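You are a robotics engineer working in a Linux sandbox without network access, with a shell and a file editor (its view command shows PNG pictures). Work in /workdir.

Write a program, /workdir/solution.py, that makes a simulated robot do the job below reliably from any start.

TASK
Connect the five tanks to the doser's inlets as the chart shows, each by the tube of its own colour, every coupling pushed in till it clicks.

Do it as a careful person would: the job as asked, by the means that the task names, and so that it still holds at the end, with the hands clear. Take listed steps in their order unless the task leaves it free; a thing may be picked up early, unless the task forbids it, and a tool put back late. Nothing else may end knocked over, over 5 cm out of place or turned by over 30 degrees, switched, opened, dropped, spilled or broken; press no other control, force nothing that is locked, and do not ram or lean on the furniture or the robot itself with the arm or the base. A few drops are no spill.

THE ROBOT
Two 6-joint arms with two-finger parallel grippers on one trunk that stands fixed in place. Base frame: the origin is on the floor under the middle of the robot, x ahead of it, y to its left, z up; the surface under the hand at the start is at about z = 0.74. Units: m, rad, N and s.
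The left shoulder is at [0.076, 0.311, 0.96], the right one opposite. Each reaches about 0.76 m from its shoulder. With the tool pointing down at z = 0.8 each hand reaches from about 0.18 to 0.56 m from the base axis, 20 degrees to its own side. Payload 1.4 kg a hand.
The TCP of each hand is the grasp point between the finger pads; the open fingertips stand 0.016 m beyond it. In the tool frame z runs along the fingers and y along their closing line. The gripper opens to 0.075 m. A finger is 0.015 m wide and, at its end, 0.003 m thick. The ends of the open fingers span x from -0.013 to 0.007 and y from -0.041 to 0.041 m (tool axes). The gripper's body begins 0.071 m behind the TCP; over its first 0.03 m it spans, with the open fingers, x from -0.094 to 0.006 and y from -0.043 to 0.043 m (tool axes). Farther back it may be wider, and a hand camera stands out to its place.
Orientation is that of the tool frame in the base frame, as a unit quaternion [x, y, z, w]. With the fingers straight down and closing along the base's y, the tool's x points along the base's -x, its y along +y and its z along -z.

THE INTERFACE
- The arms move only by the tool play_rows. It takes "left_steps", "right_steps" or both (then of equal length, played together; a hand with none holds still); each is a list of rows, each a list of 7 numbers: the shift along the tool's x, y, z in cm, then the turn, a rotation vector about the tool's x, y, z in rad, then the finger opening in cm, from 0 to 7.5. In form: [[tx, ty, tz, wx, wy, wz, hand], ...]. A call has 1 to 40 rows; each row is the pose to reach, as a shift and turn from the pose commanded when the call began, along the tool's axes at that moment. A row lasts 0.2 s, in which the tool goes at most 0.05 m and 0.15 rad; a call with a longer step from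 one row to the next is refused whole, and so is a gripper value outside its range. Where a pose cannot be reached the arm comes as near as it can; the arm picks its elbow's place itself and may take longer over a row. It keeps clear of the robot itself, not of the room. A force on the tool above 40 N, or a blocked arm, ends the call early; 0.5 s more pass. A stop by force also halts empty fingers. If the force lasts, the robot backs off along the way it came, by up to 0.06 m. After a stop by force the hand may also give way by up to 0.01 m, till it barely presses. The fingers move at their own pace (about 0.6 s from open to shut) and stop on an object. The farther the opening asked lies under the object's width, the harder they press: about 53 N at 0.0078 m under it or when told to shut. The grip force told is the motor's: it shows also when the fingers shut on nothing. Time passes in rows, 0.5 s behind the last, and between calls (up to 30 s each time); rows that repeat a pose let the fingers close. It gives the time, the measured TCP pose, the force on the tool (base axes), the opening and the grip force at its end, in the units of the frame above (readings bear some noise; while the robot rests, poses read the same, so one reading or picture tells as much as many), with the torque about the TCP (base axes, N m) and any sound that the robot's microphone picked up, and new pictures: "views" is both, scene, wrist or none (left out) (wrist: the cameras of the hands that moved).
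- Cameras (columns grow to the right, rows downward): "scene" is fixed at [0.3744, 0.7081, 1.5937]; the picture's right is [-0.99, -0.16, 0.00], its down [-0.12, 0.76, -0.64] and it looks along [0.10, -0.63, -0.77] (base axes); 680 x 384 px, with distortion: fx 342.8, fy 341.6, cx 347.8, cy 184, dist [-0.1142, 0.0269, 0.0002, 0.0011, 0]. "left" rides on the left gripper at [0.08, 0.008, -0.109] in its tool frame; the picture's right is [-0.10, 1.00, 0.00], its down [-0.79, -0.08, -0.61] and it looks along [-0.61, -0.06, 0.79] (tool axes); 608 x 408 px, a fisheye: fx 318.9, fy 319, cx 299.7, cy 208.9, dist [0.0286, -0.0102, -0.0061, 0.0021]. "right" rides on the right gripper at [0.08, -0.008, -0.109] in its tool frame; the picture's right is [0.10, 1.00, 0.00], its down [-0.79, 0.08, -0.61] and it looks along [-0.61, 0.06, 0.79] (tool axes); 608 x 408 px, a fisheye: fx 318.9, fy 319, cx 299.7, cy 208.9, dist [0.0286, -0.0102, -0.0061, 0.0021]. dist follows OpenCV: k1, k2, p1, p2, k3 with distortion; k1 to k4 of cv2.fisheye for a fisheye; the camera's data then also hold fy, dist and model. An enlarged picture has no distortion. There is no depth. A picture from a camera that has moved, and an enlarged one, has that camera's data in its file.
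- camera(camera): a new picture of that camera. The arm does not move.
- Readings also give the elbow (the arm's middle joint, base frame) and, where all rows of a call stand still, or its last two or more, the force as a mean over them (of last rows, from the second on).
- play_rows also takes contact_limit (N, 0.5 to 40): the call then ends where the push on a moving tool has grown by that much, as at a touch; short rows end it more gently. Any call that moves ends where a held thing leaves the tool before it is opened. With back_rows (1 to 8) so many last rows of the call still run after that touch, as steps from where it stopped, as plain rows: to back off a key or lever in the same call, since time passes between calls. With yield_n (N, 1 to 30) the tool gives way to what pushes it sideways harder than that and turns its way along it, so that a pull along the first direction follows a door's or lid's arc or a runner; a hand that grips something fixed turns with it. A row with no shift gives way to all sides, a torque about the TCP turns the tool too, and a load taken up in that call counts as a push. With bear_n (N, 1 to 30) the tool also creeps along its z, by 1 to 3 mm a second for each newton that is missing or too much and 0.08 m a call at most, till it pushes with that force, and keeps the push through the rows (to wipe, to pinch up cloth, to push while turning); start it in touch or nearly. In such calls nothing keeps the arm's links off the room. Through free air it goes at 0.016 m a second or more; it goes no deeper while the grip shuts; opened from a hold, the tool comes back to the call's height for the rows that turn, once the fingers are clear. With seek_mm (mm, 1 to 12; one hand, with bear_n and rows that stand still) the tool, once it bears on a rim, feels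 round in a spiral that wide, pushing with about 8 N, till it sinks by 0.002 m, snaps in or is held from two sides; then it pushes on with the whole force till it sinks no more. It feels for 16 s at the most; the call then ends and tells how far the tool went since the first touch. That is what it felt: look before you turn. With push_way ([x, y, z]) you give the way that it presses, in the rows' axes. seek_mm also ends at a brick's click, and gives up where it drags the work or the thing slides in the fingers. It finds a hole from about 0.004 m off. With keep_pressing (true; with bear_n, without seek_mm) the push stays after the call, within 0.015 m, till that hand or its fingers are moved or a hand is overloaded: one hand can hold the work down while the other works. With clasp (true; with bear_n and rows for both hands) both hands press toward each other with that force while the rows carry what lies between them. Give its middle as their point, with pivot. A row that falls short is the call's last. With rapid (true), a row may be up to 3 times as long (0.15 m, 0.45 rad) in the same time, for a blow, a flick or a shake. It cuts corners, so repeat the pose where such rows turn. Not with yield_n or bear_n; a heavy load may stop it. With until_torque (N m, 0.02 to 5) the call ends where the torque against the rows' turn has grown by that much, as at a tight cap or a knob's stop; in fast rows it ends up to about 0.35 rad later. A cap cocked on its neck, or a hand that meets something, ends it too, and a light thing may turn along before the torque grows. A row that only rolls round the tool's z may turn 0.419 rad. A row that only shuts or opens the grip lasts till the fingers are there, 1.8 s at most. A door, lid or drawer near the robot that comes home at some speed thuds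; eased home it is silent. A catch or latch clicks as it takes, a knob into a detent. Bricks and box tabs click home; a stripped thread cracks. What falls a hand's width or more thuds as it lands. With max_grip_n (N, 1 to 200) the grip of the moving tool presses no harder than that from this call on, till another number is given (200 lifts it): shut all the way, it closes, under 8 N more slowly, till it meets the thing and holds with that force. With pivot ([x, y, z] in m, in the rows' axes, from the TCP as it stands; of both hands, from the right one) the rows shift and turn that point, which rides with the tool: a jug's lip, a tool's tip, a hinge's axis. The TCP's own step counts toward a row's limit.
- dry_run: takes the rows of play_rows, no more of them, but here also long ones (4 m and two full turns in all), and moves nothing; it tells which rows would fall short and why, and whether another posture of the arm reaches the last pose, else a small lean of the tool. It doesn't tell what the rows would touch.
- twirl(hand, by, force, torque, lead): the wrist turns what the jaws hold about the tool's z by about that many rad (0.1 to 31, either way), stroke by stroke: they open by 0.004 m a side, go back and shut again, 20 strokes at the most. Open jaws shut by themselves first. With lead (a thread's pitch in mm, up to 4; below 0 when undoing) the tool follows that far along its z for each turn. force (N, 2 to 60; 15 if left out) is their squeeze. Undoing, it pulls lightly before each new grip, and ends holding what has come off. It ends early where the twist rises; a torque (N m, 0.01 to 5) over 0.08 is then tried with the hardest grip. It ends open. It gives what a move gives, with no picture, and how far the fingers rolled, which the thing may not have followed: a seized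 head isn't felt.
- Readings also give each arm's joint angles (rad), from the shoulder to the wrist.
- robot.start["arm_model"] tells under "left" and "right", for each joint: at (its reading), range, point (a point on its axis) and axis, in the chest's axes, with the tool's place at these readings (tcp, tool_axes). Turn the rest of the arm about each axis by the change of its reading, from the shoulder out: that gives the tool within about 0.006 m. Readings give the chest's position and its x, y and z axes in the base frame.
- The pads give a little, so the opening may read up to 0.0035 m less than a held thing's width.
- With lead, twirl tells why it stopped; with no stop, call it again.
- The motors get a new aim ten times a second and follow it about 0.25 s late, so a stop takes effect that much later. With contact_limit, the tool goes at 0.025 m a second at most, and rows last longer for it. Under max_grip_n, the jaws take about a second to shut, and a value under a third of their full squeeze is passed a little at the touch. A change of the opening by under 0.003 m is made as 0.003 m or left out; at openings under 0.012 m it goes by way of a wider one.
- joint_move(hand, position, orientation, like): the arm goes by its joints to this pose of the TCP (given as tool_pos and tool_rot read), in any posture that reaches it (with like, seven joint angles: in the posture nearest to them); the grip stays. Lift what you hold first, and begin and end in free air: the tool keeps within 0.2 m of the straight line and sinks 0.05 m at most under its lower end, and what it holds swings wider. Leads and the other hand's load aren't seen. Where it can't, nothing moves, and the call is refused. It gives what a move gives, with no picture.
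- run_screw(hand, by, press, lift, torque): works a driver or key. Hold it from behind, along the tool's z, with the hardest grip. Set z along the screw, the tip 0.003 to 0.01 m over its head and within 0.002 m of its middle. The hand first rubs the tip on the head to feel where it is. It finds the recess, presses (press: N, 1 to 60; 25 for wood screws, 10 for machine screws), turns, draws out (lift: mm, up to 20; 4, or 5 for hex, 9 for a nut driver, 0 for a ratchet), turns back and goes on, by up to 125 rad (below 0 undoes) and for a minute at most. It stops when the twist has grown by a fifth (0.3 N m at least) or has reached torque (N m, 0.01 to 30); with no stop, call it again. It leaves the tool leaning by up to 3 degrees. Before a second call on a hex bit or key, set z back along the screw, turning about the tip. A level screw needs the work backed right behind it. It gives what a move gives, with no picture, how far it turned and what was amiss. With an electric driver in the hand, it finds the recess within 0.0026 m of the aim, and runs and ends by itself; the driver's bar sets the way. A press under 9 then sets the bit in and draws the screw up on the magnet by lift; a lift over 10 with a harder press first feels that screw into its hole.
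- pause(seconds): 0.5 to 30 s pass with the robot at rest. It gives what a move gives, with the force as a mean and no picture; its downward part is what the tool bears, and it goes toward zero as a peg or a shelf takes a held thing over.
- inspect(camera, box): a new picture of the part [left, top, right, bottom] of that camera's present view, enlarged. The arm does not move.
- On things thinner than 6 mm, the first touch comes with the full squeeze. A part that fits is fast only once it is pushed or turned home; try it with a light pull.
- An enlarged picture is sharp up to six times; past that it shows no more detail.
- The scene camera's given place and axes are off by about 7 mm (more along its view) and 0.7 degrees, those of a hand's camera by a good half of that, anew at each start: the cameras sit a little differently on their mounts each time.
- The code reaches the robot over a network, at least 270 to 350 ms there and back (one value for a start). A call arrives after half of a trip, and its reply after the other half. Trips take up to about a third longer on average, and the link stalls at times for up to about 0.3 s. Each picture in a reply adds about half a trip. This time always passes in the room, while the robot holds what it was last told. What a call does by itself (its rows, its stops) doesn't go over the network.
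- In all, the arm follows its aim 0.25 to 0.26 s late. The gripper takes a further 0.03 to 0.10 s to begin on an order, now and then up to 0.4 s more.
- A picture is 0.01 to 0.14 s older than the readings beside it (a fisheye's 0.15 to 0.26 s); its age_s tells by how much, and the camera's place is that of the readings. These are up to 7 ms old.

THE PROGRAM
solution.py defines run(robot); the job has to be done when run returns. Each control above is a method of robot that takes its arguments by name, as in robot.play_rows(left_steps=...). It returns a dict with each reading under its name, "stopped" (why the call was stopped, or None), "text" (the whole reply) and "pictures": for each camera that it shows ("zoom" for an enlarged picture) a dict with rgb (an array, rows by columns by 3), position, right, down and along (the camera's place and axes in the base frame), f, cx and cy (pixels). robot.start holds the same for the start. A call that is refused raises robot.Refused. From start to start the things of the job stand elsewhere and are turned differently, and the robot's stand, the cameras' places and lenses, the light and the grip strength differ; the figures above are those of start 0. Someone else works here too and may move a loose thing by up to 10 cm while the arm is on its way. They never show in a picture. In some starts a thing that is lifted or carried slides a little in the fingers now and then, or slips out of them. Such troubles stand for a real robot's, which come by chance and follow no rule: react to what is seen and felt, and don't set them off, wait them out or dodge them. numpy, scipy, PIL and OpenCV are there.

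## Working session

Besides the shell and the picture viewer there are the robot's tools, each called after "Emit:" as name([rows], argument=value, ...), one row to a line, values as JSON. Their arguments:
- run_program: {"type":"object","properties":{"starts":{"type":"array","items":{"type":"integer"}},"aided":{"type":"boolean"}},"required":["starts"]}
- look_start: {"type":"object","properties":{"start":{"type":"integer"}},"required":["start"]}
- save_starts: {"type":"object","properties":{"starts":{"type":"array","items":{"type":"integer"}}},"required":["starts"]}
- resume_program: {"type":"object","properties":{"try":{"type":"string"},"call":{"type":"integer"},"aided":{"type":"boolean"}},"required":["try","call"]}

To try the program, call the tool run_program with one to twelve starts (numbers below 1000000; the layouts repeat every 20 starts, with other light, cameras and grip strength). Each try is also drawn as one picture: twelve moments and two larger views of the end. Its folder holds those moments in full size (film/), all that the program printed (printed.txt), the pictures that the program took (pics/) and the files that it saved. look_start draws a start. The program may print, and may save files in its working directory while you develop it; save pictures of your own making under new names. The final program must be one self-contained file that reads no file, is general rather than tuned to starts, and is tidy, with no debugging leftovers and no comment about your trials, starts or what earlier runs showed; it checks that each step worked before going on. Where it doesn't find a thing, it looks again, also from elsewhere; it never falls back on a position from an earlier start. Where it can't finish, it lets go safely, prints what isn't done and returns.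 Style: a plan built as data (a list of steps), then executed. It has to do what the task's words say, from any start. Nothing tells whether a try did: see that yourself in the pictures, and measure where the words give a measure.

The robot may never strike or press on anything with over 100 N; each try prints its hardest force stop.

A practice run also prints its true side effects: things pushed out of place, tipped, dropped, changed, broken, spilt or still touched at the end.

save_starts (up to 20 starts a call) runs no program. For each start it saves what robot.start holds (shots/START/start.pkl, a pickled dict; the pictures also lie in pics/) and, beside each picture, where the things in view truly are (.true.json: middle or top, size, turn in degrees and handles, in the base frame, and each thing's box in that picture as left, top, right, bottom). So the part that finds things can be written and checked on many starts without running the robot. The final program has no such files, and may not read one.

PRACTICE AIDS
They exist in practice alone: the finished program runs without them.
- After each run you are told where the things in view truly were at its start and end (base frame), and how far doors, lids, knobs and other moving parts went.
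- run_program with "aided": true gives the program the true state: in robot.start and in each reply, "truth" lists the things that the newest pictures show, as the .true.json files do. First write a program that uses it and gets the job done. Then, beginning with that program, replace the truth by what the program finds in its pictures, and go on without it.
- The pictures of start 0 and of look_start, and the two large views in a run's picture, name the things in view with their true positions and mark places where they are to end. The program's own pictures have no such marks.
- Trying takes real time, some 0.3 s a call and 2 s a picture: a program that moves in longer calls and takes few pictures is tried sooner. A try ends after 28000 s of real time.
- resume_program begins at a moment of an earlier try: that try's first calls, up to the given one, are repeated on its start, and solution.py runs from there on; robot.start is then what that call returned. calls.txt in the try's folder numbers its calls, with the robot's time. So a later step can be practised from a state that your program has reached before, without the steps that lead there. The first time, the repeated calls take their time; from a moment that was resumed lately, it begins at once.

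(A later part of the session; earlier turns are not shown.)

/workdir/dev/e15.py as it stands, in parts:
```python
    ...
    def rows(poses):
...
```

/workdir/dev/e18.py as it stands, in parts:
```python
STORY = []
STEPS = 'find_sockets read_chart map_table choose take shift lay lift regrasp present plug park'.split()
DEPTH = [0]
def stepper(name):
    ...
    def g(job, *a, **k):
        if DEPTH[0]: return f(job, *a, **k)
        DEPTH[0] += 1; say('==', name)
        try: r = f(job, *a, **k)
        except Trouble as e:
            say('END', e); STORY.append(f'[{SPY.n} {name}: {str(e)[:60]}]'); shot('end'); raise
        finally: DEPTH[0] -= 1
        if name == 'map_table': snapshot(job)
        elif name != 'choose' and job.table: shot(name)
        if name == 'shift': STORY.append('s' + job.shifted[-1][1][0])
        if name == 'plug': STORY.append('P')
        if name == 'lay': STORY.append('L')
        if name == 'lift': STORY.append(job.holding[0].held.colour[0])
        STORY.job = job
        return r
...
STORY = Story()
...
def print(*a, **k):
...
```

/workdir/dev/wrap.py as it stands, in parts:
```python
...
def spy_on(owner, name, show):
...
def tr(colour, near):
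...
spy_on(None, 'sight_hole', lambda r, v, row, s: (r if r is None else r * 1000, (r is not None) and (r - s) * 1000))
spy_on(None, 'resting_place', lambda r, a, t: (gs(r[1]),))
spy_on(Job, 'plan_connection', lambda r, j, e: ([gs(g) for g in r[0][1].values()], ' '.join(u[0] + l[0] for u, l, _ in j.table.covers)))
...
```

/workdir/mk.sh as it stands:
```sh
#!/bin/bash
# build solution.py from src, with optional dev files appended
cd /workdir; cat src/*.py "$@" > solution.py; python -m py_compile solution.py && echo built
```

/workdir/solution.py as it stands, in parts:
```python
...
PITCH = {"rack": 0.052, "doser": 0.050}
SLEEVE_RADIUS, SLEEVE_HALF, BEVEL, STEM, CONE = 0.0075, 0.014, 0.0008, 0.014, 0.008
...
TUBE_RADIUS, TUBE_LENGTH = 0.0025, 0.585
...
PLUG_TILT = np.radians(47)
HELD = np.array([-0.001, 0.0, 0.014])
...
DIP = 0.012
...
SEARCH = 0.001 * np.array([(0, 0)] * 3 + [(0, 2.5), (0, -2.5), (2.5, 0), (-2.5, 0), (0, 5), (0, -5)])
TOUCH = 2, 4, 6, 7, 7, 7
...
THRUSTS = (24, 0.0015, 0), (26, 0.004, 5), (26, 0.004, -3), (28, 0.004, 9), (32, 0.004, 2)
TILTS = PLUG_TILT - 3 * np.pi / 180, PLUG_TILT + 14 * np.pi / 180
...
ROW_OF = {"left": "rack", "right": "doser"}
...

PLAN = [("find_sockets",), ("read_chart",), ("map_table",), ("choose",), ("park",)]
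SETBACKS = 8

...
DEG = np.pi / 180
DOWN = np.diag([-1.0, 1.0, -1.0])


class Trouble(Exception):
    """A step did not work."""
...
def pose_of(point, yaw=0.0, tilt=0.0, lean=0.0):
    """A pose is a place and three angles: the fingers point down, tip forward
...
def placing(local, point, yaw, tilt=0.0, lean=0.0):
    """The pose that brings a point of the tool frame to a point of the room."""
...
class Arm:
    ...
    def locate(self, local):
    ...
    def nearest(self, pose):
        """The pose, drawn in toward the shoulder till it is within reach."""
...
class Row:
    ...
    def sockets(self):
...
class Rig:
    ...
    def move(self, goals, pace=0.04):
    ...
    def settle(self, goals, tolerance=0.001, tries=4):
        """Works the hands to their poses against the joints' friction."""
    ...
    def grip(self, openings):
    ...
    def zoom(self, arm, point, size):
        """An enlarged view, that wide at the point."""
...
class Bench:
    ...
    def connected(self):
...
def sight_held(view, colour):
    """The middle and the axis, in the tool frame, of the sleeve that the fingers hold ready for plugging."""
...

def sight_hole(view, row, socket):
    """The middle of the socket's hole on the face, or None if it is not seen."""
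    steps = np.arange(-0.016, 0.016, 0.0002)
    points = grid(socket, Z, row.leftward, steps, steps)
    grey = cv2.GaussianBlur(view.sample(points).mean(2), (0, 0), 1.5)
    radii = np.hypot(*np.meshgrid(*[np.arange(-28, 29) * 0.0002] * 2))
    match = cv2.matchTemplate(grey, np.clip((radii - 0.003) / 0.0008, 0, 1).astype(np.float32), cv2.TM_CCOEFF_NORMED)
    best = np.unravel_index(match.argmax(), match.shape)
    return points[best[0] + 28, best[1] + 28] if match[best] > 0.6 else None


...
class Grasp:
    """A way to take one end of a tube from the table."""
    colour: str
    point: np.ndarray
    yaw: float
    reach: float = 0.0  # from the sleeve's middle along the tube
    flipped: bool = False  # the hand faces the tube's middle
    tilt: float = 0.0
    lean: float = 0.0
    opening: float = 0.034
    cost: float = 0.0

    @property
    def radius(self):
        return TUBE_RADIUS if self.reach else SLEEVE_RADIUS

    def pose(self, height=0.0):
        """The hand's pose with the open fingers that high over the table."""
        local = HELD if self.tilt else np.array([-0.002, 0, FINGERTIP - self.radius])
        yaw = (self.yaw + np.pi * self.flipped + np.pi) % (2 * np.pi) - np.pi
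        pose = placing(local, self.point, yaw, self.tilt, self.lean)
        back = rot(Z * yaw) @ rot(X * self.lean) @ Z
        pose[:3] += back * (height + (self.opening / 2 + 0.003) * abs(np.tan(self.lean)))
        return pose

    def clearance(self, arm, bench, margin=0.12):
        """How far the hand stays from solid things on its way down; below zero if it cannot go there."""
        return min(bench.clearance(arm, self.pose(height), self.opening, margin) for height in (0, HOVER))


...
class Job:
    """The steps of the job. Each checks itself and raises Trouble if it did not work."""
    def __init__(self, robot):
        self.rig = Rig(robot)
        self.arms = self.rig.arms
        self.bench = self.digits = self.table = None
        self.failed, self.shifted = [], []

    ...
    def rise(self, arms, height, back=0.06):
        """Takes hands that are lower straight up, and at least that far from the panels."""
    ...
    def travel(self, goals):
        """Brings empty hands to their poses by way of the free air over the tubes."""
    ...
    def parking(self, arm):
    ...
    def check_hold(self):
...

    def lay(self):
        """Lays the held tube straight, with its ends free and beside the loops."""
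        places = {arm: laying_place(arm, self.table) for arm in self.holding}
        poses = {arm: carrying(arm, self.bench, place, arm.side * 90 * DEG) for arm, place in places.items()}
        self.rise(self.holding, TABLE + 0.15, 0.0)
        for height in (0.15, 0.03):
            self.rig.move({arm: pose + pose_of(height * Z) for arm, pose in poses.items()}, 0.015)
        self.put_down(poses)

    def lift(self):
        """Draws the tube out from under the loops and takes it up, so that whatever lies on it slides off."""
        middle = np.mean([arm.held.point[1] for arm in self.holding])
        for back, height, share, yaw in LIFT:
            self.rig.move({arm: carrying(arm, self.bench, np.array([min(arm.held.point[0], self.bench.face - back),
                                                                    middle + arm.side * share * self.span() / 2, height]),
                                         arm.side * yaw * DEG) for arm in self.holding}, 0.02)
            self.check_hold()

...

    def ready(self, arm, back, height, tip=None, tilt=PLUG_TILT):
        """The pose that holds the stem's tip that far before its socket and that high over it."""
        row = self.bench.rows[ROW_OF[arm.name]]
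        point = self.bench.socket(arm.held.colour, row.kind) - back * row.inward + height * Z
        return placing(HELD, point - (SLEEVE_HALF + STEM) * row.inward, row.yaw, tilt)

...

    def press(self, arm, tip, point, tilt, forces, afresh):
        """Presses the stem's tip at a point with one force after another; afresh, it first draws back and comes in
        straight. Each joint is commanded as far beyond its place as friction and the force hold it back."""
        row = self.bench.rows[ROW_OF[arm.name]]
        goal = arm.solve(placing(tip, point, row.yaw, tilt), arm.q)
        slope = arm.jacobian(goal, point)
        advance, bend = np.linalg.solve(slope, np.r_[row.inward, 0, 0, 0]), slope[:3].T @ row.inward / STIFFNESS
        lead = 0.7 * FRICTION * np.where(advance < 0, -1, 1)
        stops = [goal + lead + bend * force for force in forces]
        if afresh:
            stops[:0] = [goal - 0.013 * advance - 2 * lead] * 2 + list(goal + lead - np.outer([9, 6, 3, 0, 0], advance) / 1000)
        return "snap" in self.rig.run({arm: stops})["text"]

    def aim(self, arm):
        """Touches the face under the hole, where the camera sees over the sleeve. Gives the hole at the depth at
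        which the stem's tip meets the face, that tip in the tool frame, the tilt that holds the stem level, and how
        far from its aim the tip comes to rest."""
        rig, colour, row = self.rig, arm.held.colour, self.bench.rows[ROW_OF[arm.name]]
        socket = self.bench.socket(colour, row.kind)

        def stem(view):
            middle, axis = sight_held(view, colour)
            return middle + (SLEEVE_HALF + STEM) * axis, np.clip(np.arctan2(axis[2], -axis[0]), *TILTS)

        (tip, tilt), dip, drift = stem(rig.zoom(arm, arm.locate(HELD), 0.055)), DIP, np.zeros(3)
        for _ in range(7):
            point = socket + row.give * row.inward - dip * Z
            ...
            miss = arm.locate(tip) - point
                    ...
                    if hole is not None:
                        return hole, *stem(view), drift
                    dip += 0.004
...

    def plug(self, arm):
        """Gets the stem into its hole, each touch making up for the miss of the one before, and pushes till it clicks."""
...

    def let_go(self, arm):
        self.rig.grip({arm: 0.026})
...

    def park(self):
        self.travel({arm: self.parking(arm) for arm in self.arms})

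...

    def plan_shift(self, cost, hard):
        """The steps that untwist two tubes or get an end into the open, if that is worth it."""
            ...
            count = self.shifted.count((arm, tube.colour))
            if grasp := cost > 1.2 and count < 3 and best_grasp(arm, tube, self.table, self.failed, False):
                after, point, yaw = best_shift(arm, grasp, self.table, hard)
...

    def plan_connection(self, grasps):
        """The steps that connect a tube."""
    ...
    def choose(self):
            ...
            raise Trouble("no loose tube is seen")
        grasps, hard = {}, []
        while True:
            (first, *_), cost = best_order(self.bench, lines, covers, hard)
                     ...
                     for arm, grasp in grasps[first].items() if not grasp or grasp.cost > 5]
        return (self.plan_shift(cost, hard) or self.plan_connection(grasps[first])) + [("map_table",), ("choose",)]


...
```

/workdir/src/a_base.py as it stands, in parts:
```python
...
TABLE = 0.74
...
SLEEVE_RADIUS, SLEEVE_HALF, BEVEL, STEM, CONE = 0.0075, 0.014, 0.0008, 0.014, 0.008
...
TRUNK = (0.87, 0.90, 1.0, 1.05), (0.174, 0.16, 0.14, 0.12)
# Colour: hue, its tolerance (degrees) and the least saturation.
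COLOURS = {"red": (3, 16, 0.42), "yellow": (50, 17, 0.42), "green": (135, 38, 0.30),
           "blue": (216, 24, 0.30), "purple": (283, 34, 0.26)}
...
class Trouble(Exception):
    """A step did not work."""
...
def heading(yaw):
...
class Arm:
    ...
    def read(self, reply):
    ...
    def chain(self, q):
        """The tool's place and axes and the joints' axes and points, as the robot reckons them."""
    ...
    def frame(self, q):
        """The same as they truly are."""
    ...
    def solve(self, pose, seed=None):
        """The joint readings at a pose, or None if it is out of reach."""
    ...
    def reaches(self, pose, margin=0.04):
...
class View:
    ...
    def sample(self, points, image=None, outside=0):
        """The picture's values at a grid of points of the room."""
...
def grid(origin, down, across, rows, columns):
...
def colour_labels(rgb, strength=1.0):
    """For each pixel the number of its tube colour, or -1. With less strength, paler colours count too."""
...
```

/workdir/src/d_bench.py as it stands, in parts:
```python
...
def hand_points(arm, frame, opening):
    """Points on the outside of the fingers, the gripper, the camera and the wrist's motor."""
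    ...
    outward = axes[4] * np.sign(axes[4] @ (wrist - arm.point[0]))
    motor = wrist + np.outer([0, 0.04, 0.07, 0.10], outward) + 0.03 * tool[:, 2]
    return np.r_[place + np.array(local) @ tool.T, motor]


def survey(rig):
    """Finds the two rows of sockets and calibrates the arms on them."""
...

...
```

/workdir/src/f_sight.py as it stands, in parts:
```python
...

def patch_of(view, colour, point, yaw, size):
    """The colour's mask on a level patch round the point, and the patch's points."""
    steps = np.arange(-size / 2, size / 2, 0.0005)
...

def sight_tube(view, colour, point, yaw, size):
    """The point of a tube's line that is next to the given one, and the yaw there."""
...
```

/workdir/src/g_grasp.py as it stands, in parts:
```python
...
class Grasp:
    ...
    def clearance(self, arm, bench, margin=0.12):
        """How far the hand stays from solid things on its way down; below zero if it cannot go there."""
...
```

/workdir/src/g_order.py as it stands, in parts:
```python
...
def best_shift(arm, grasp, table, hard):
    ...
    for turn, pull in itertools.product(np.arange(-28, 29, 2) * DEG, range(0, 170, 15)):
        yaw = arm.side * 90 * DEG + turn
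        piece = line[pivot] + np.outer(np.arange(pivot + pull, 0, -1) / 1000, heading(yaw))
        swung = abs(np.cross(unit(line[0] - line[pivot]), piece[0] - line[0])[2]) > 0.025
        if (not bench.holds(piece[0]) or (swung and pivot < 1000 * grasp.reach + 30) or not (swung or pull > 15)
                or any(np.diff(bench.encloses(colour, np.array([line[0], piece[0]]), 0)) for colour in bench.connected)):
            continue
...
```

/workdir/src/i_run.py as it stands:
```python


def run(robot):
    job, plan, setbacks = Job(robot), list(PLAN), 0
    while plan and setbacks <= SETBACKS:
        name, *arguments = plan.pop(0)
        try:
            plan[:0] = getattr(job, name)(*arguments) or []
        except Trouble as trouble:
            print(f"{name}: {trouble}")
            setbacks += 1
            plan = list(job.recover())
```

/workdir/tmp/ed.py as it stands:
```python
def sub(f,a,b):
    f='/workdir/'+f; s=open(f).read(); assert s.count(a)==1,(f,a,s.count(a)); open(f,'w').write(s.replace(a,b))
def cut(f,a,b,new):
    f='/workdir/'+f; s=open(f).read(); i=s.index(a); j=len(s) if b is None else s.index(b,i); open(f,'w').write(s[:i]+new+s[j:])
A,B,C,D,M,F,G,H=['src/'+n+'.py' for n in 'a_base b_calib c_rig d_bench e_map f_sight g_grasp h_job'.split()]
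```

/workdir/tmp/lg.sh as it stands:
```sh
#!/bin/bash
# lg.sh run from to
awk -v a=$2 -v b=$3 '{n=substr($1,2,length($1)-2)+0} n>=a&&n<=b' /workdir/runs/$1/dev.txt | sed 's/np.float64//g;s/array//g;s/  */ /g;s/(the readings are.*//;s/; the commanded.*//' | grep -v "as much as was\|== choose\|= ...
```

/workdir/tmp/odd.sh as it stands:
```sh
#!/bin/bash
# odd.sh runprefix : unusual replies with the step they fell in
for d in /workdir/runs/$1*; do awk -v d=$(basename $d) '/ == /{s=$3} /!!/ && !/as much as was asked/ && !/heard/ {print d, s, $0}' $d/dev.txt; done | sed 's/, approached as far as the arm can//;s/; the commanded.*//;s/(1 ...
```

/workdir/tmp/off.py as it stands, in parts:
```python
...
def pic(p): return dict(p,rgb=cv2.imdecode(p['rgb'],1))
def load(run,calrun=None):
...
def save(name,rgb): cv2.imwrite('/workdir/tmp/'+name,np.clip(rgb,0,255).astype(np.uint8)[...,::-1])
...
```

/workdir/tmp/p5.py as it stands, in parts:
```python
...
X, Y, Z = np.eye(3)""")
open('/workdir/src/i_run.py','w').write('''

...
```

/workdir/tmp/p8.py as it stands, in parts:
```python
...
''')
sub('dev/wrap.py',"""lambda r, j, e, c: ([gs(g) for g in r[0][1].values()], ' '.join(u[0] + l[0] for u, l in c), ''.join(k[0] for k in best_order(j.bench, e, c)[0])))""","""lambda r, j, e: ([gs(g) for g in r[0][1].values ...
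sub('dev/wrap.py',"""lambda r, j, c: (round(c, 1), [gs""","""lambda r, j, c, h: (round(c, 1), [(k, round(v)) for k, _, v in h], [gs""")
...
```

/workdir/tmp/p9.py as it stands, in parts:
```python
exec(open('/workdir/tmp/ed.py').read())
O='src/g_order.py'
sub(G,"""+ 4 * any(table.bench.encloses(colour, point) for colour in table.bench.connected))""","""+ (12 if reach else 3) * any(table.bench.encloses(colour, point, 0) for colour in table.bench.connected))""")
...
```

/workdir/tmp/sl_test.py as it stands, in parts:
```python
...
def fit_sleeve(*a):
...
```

View /workdir/tmp/a.jpg

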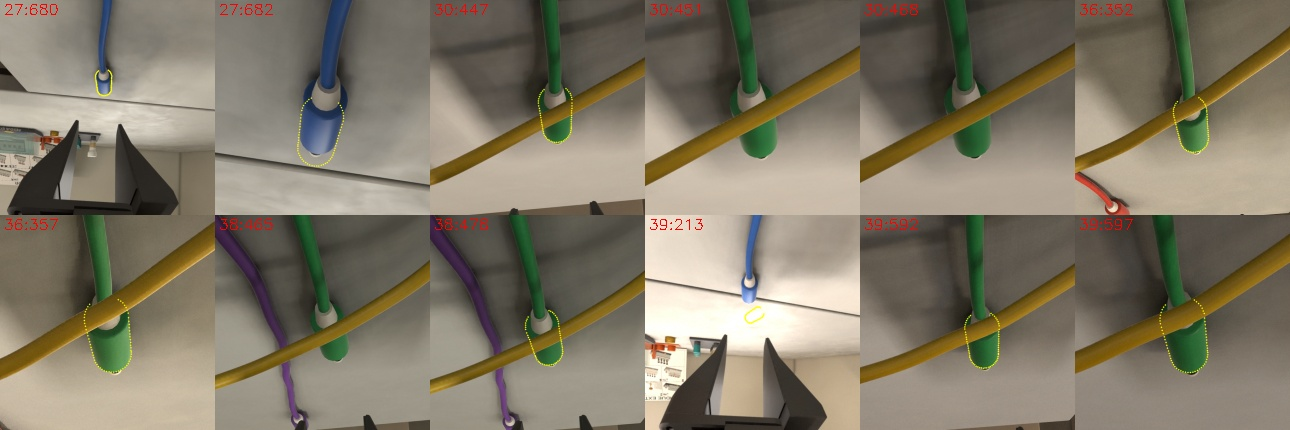

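```bash
cd /workdir && cat > tmp/p10.py <<'EOF'
exec(open('/workdir/tmp/ed.py').read())
cut(F,"def patch_of(","def sight_tube",'''def patch_of(view, colour, point, yaw, size, strength):
    """The colour's mask on a level patch round the point, and the patch's points."""
    steps = np.arange(-size / 2, size / 2, 0.0005)
    points = grid(point, heading(yaw), heading(yaw + np.pi / 2), steps, steps)
    return colour_labels(view.sample(points), strength) == list(COLOURS).index(colour), points


def sight_sleeve(view, colour, point, yaw, size):
    """The middle and the yaw of a sleeve that lies near the point."""
    guesses, best = [], (None, None, 0.0)
    for strength in (1.0, 0.55):
        mask, points = patch_of(view, colour, point, yaw, size, strength)
        thick = cv2.GaussianBlur(mask.astype(np.float32), (0, 0), 12, borderType=cv2.BORDER_CONSTANT)
        if thick.max() > 0.5:
            guesses.append(points[thick > 0.85 * thick.max()].mean(0))
    for (turn, shift), guess in itertools.product(GUESSES, [*guesses, point]):
        guess = np.r_[(guess + shift * heading(yaw))[:2], TABLE + SLEEVE_RADIUS]

        def expected(middle, axis):
            return np.r_[(middle - guess) / [0.01, 0.01, 0.003], (axis - heading(yaw)) / [0.3, 0.3, 0.04]]

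        fit = fit_sleeve(view, colour, guess, heading(yaw + turn), expected)
        middle, axis, agrees = best = max(best, fit, key=lambda fit: fit[2])
        if agrees > 0.95:
            break
    if agrees < 0.6 or not guesses:
        raise Trouble(f"the {colour} coupling is not seen where it was")
    return middle, np.arctan2(axis[1], axis[0])


''')
sub(F,"patch_of(view, colour, point, yaw, size)\n    along","patch_of(view, colour, point, yaw, size, 0.55)\n    along")
sub(A,"# Colour: hue,","""# By how much the fit of a sleeve's outline is started turned (rad) and shifted along the sleeve.
GUESSES = (0, 0), (0, -0.006), (-0.25, 0), (0.25, 0), (0, 0.006), (-0.5, 0), (0.5, 0)
# Colour: hue,""")
EOF
python tmp/p10.py; time python tmp/sl_test.py
```

```text
9_start30 447 g [-1.3  3.1 -0.9] -1 0.77 90 748 | 9_start36 357 g [-0.7  0.4  0.9] 1 0.79 90 748 | 9_start39 592 g [-0.6 -1.6  0.2] 0 0.79 92 748 | 9_start39 597 g [-0.5 -0.8  0.7] 0 0.77 92 748 | 
 4 655 [[0.8 1.  0.9 0.4]
 [2.9 4.1 3.  1.1]]
real	0m48.827s
user	1m20.566s
sys	0m8.163s
```

```bash
cd /workdir && tmp/odd.sh 028 | grep -v " plug " ; tmp/odd.sh 029 | grep -v " plug \| lay "; tmp/lg.sh 026_start13 746 754 | grep heard; grep -ho "heard: [a-z ,]*" runs/02[689]*/dev.txt | sort | uniq -c
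cat > tmp/p11.py <<'EOF'
exec(open('/workdir/tmp/ed.py').read())
O='src/g_order.py'
sub(A,"""DOWN = np.diag([-1.0, 1.0, -1.0])
""","""DOWN = np.diag([-1.0, 1.0, -1.0])
# In the tool frame, the way that a sleeve held for plugging points.
AHEAD = np.array([-np.sin(PLUG_TILT), 0.0, np.cos(PLUG_TILT)])
""")
sub(A,'("choose",), ("park",)]','("choose",), ("check_couplings",), ("park",)]')
sub(F,"""def sight_hole(""",'''def sight_gap(view, colour, row, socket):
    """How far the sleeve in this socket stands off the face, or None if it is not seen there."""
    seated = socket - SLEEVE_HALF * row.inward

    def expected(middle, axis):
        return np.r_[(middle - seated) / [0.02, 0.004, 0.001], (axis - row.inward) / 0.04]

    middle, _, agrees = max((fit_sleeve(view, colour, seated - gap * row.inward, row.inward, expected)
                             for gap in (0.0, -0.004, 0.004, 0.009)), key=lambda fit: fit[2])
    return (seated - middle) @ row.inward if agrees > 0.5 else None


def sight_hole(''')
sub(G,"""    cost: float = 0.0

""","""    cost: float = 0.0
    stem: tuple = None  # once seen in the hand: the stem's tip in the tool frame, and the tilt that holds it level

""")
sub(G,"""arm.side * 90 * DEG
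    for back in np.arange(0.06""","""arm.side * 90 * DEG
    for kind in PITCH:
        if (held.colour, kind) in bench.plugged:
            y = bench.socket(held.colour, kind)[1] + arm.side * (TUBE_LENGTH - 0.09)
    for back in np.arange(0.06""")
cut(H,"    def lay(self):","        places = {",'''    def lay(self):
        """Lays the held tube straight, with its ends free and beside the loops."""
        for arm in self.holding:
            if arm.held.stem and arm.locate(arm.held.stem[0])[0] > self.bench.face - 0.015:
                self.rig.move({arm: arm.pose() - pose_of(0.04 * X)}, 0.01)
''')
sub(H,"""        middle = np.mean([arm.held.point[1] for arm in self.holding])
""","""        if len(self.holding) == 1:
            return self.rise(self.holding, 0.86)
        middle = np.mean([arm.held.point[1] for arm in self.holding])
""")
cut(H,"    def ready(self","    def press(self",'''    def ready(self, arm, colour, back, height):
        """The pose that holds the stem's tip that far before its socket and that high over it."""
        row = self.bench.rows[ROW_OF[arm.name]]
        point = self.bench.socket(colour, row.kind) - back * row.inward + height * Z
        return placing(HELD, point - (SLEEVE_HALF + STEM) * row.inward, row.yaw, PLUG_TILT)

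    def present(self):
        """Turns both ends to their sockets, high enough for the loop to clear the table, and looks how they are held."""
        goals = {arm: arm.pose() for arm in self.holding}
        for pose in goals.values():
            pose[2] = max(pose[2], 0.90)
        self.rig.move({arm: arm.nearest(pose) for arm, pose in goals.items()}, 0.025)
        for height in (0.15, 0.0):
            self.rig.move({arm: self.ready(arm, arm.held.colour, 0.03, height) for arm in self.holding}, 0.025)
            self.check_hold()
        for arm in self.holding:
            arm.held.stem = sight_stem(self.rig.zoom(arm, arm.locate(HELD), 0.055), arm.held.colour)
            if (arm.held.stem[0] - HELD) @ AHEAD < SLEEVE_HALF + STEM - 0.0055:
                raise Trouble(f"the {arm.name} fingers would meet the face before the coupling is home")

''')
cut(H,"""
        def stem(view):""","        for _ in range(7):","""        (tip, tilt), dip, drift = arm.held.stem, DIP, np.zeros(3)
""")
sub(H,"return hole, *stem(view), drift","return hole, *sight_stem(view, colour), drift")
sub(F,"""def sight_gap(""",'''def sight_stem(view, colour):
    """The tip of the held coupling's stem in the tool frame, and the tilt of the hand that holds the stem level."""
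    middle, axis = sight_held(view, colour)
    return middle + (SLEEVE_HALF + STEM) * axis, np.clip(np.arctan2(axis[2], -axis[0]), *TILTS)


def sight_gap(''')
cut(H,"    def plug(self","    def let_go(self",'''    def thrust(self, arm, tip, tilt, home, hole):
        """Pushes a stem that has found its hole till it clicks."""
        row = self.bench.rows[ROW_OF[arm.name]]
        for force, depth, rock in THRUSTS:
            if (arm.locate(tip) - hole) @ row.inward < depth:
                break
            if self.press(arm, tip, home, np.clip(tilt + rock * DEG, *TILTS), [0, TOUCH[-1], force, force, force, 0], False):
                return True
        return False

    def plug(self, arm):
        """Gets the stem into its hole, each touch making up for the miss of the one before, and pushes it home."""
        colour, row = arm.held.colour, self.bench.rows[ROW_OF[arm.name]]
        hole, tip, tilt, drift = self.aim(arm)
        aim, jams = hole + 0.002 * row.inward - drift, 0
        for offset in SEARCH @ [row.leftward, Z]:
            clicked = self.press(arm, tip, aim + offset, tilt, TOUCH, True)
            home, miss = aim + offset + 0.011 * row.inward, hole + offset - arm.locate(tip)
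            if clicked or self.thrust(arm, tip, tilt, home, hole):
                self.bench.plugged.add((colour, row.kind))
                self.press(arm, tip, home, np.clip(arm.pose()[4], *TILTS), [TOUCH[-1], 20, 20, 0, 0], False)
                return self.let_go(arm)
            self.check_hold()
            jams += (arm.locate(tip) - hole) @ row.inward > 0.005
            if jams > 2:
                break
            aim = aim + 0.7 * (miss - row.inward * (miss @ row.inward))
        raise Trouble(f"the {colour} coupling did not click into the {row.kind}")

''')
cut(H,"    def park(self):","    def plan_shift(",'''    def check_couplings(self):
        """Looks at every coupling from above; gives the steps for those that have been drawn out of their sockets."""
        steps = []
        for arm in self.arms:
            row, other, gaps = self.bench.rows[ROW_OF[arm.name]], self.rig.other(arm), {}
            for aside in (0.0, 0.06 * arm.side):
                if unseen := [colour for colour in COLOURS if gaps.get(colour) is None]:
                    above = pose_of([self.bench.face - 0.03, row.middle[1] + aside, 0.97], 0, 20 * DEG)
                    self.travel({arm: arm.nearest(above), other: self.parking(other)})
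                    for colour in unseen:
                        socket = self.bench.socket(colour, row.kind)
                        gaps[colour] = sight_gap(self.rig.zoom(arm, socket - 0.02 * row.inward, 0.08), colour, row, socket)
            usual = np.median([gap for gap in gaps.values() if gap is not None] or 0)
            for colour, gap in gaps.items():
                if gap is None:
                    self.bench.plugged.discard((colour, row.kind))
                elif gap - usual > 0.0016 and self.pushed.count((arm, colour)) < 2:
                    steps.append(("push_home", arm, colour, gap - usual))
        if steps or len(self.bench.connected) < len(COLOURS):
            return steps + PLAN[2:-1]

    def push_home(self, arm, colour, gap):
        """Grips a coupling that sits loose in its socket and pushes it in."""
        rig, row = self.rig, self.bench.rows[ROW_OF[arm.name]]
        self.pushed.append((arm, colour))
        arm.opening, pose = 0.03, self.ready(arm, colour, gap - STEM + 0.002, 0.0)
        self.travel({arm: pose + pose_of([-0.02, 0, 0.04]), rig.other(arm): self.parking(rig.other(arm))})
        rig.move({arm: pose}, 0.01)
        rig.settle({arm: pose})
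        rig.grip({arm: 0.0})
        tip = HELD + (SLEEVE_HALF + STEM) * AHEAD
        if arm.width > SLEEVE_RADIUS:
            self.thrust(arm, tip, PLUG_TILT, arm.locate(tip) + gap * row.inward, arm.locate(tip) - STEM * row.inward)
        self.let_go(arm)

    def park(self):
        self.travel({arm: self.parking(arm) for arm in self.arms})

    def recover(self):
        """The steps that lead on after a setback."""
        for arm in self.holding:
            if not arm.holds:
                arm.held = replace(arm.held, reach=0.025, stem=None) if arm.width > 0.002 else None
        if self.digits is None:
            return list(PLAN)
        if len(self.bench.numbers) < 2 * len(COLOURS):
            return PLAN[1:]
        return [("lay",)] * bool(self.holding) + PLAN[2:]

    def give_up(self):
        """Lets go of the tube where it does no harm, takes the hands away and tells what is not done."""
        self.recover()
        with suppress(Trouble):
            if self.holding:
                self.lay()
        with suppress(Trouble):
            self.rig.grip({arm: 0.03 for arm in self.arms})
            if self.bench:
                self.park()
        print("Not done:", ", ".join(f"the {colour} tube at the {kind}" for colour in COLOURS for kind in PITCH
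                                     if not self.bench or (colour, kind) not in self.bench.plugged) or "the last check")

''')
sub(H,"self.failed, self.shifted = [], []","self.failed, self.shifted, self.pushed = [], [], []")
sub(H,"if grasp := cost > 1.2 and count < 3 and","if grasp := cost > 1.2 and count < 3 and len(tube.loose) == 2 and")
sub(H,"""        grasps, hard = {}, []
""","""        if begun := {colour: lines[colour] for colour, _ in self.bench.plugged if colour in lines}:
            lines, covers = begun, []
        grasps, hard = {}, []
""")
sub(H,"return (self.plan_shift(cost, hard) or self.plan_connection(grasps[first])) + [","steps = (not begun and self.plan_shift(cost, hard)) or self.plan_connection(grasps[first])\n        return steps + [")
open('/workdir/src/i_run.py','w').write('''

def run(robot):
    job, plan, setbacks = Job(robot), list(PLAN), 0
    while plan:
        name, *arguments = plan.pop(0)
        try:
            plan[:0] = getattr(job, name)(*arguments) or []
        except Trouble as trouble:
            print(f"Setback in {name}: {trouble}.")
            setbacks += 1
            if setbacks > SETBACKS:
                return job.give_up()
            plan = job.recover()
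    print("All five tubes are connected.")
''')
sub(A,"SETBACKS = 8","SETBACKS = 14")
sub('dev/e18.py',"plug park","plug check_couplings push_home park")
sub('dev/e18.py',"        if name == 'lay':","        if name == 'push_home': STORY.append('H')\n        if name == 'lay':")
sub('dev/wrap.py',"spy_on(None, 'resting_place'","spy_on(None, 'sight_gap', lambda r, v, c, row, s: (c, row.kind, r and round(r * 1000, 1), tr(c, s)))\nspy_on(None, 'resting_place'")
EOF
python tmp/p11.py; ./mk.sh dev/wrap.py dev/e18.py; python -m pyflakes solution.py 2>/dev/null | head
```

```text
029:36 take [449] !! ['the left forearm leant on something, up to 10 N']
029:36 take [450] !! ['the left forearm leant on something, up to 10 N']
    215 heard: snap
      1 heard: thud
built
```

```bash
cd /workdir && grep -l thud runs/02[689]*/dev.txt; tmp/lg.sh 029_start36 432 452 170; python - <<'EOF'
exec(open('/workdir/tmp/off.py').read())
L,arms,bench=load('029_start36')
for n in (447,448,449,450,451):
    r=L[n][2]
    if 'clock' in r:
        for a in arms: a.read(r)
        print(n,L[n][0],[(np.round(a.pose()[:3]*1000).astype(int).tolist(),np.round(a.pose()[3:]/DEG).astype(int).tolist()) for a in arms],arms[0].q.round(2).tolist())
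print([l for l in L[449][2]['text'].split('\n') if 'leant' in l])
ns=[n for n in range(430,470) if 'scene' in L[n][2]['pictures']]
save('a.jpg',np.hstack([cv2.resize(pic(L[n][2]['pictures']['scene'])['rgb'][40:384,170:520],None,fx=1.2,fy=1.2) for n in ns[:2]])); print(ns)
EOF
```

```text
runs/029_start39/dev.txt
[436] plan_shift 1.5 []
[436] plan_connection ['red [452 528] yaw 80 reach 0 t47 l0 o33 c-0.9', 'red [372 -49] yaw -96 reach 0 F t0 l-0 o26 c3.4'] 
[436] == take
[439] sight_sleeve l [452.9 524.8 748.2] 83 true ([462, 521, 748], -8.0, 90)
[440] sight_sleeve r [369.6 -48.2 747.9] -95 true ([374, -58, 748], -6.0, 90)
[443] sight_sleeve l [452. 525. 748.2] 83 true ([462, 521, 748], -8.0, 90)
[444] sight_sleeve r [370. -48.4 747.4] -95 true ([374, -58, 748], -6.0, 90)
[449] !! ['the left forearm leant on something, up to 10 N']
[450] !! ['the left forearm leant on something, up to 10 N']
[451] grip [('l', 0.0133, ([457.5, 516.5, 756.3]), 47), ('r', 0.0136, ([372.9, -49.9, 754.7]), 0)]
447 play_rows [([450, 515, 777], [83, 47, 0]), ([373, -48, 775], [85, 0, 0])] [-0.32, 0.66, 1.92, 0.08, 2.26, 0.94]
448 play_rows [([453, 514, 765], [82, 47, 0]), ([371, -50, 765], [85, 0, -1])] [-0.31, 0.7, 1.92, 0.03, 2.26, 0.94]
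449 play_rows [([458, 516, 755], [82, 48, -1]), ([371, -50, 765], [85, 0, -1])] [-0.31, 0.73, 1.92, -0.03, 2.26, 0.93]
450 play_rows [([457, 516, 756], [82, 47, -1]), ([373, -49, 755], [85, 0, -1])] [-0.32, 0.73, 1.92, -0.02, 2.26, 0.92]
451 play_rows [([457, 517, 756], [82, 48, -1]), ([373, -50, 755], [85, 0, -1])] [-0.32, 0.73, 1.92, -0.02, 2.26, 0.92]
['the left forearm leant on something, up to 10 N']
[454, 458]
```

```bash
cd /workdir && python - <<'EOF'
exec(open('/workdir/tmp/off.py').read())
L,arms,bench=load('029_start36'); a=arms[0]; a.read(L[449][2])
p,t,ax,pts=a.frame(a.q); print((pts*1000).round().tolist()); print(ax.round(2).tolist())
hp=hand_points(a,a.frame(a.q),0.033); print((hp[-4:]*1000).round().tolist(), [r.middle*1000 for r in bench.rows.values()])
for i,c in enumerate(COLOURS): bench.numbers[c,'rack']=[3,1,0,2,4][i]
print(bench.clearance(a,a.pose(),0.033,0))
save('a.jpg',cv2.resize(pic(L[454][2]['pictures']['scene'])['rgb'][120:384,200:500],None,fx=2.2,fy=2.2,interpolation=cv2.INTER_CUBIC))
EOF
```

```text
[[65.0, 302.0, 923.0], [84.0, 308.0, 964.0], [255.0, 364.0, 1158.0], [410.0, 414.0, 965.0], [475.0, 435.0, 917.0], [446.0, 450.0, 875.0]]
[[0.0, -0.0, -1.0], [-0.31, 0.95, -0.0], [-0.31, 0.95, -0.0], [-0.31, 0.95, -0.0], [0.85, 0.28, 0.45], [-0.12, -0.73, 0.67]]
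[[445.0, 446.0, 879.0], [479.0, 457.0, 897.0], [505.0, 465.0, 910.0], [530.0, 474.0, 924.0]] [array([498.6, 321.9, 790.3]), array([503.1,  -9.6, 789.5])]
0.0059578363762886125
```

View /workdir/tmp/a.jpg

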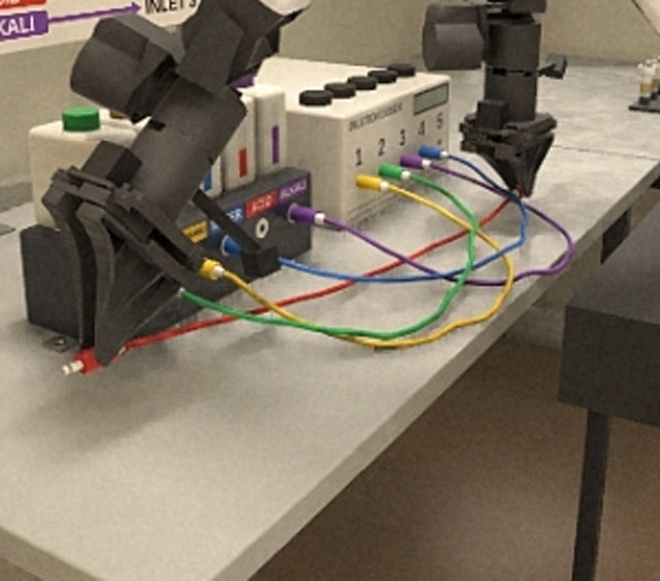

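```bash
cd /workdir && cat > tmp/p12.py <<'EOF'
exec(open('/workdir/tmp/ed.py').read())
cut(D,"    motor = wrist + np.outer(","def survey",'''    angles = np.arange(10) * np.pi / 5
    ring = 0.03 * (np.outer(np.cos(angles), tool[:, 2]) + np.outer(np.sin(angles), np.cross(outward, tool[:, 2])))
    return np.concatenate([place + np.array(local) @ tool.T, *[wrist + out * outward + ring for out in np.linspace(0, 0.1, 5)]])


''')
EOF
python tmp/p12.py; python - <<'EOF'
exec(open('/workdir/tmp/off.py').read())
D=pickle.load(open('tmp/body.pkl','rb'))
L,arms,bench=load('026_start8'); arm=arms[1]; arm.error[:]=0
R=[]
for p,k,why in D:
    if 'body' not in why: continue
    g=p-pose_of([0.0055*(k-1),0,0])
    if not arm.reaches(g): continue
    hp=hand_points(arm,arm.chain(arm.solve(g)),0.013)
    R.append([(hp[:,0]-np.interp(hp[:,2],*TRUNK)).min()*1000,p[4],g[2]*1000,g[1]*1000,p[3]/DEG,arm.solve(g)[1]])
R=np.array(R)
for t in (0,1): print(np.percentile(R[(R[:,1]>0.1)==t,0],[5,25,50,75,95,99,100]))
print(R[R[:,0].argsort()[-8:]].round(2).tolist())
L,arms,bench=load('029_start36'); a=arms[0]; a.read(L[449][2]); print(bench.clearance(a,a.pose(),0.033,0))
EOF
```

```text
[-74.8 -56.  -33.4 -23.6 -18.6 -15.5 -13.6]
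[-148.8  -16.9   -3.5   -1.     0.4    0.9    1. ]
[[-0.14, 0.82, 776.59, -59.33, 7.61, 0.39], [-0.12, 0.82, 818.71, 14.59, 8.31, 0.48], [0.04, 0.82, 768.24, -23.05, 8.38, 0.49], [0.17, 0.82, 808.32, -42.07, 9.47, 0.36], [0.67, 0.82, 784.2, -145.06, -21.23, 0.29], [0.69, 0.82, 781.7, -88.38, 10.58, 0.31], [0.85, 0.82, 828.12, 9.25, 10.4, 0.3], [1.0, 0.82, 795.73, 18.34, 11.95, 0.53]]
-0.0016702612529615607
```

```bash
cd /workdir && ./mk.sh dev/wrap.py dev/e18.py
```

```text
built
```

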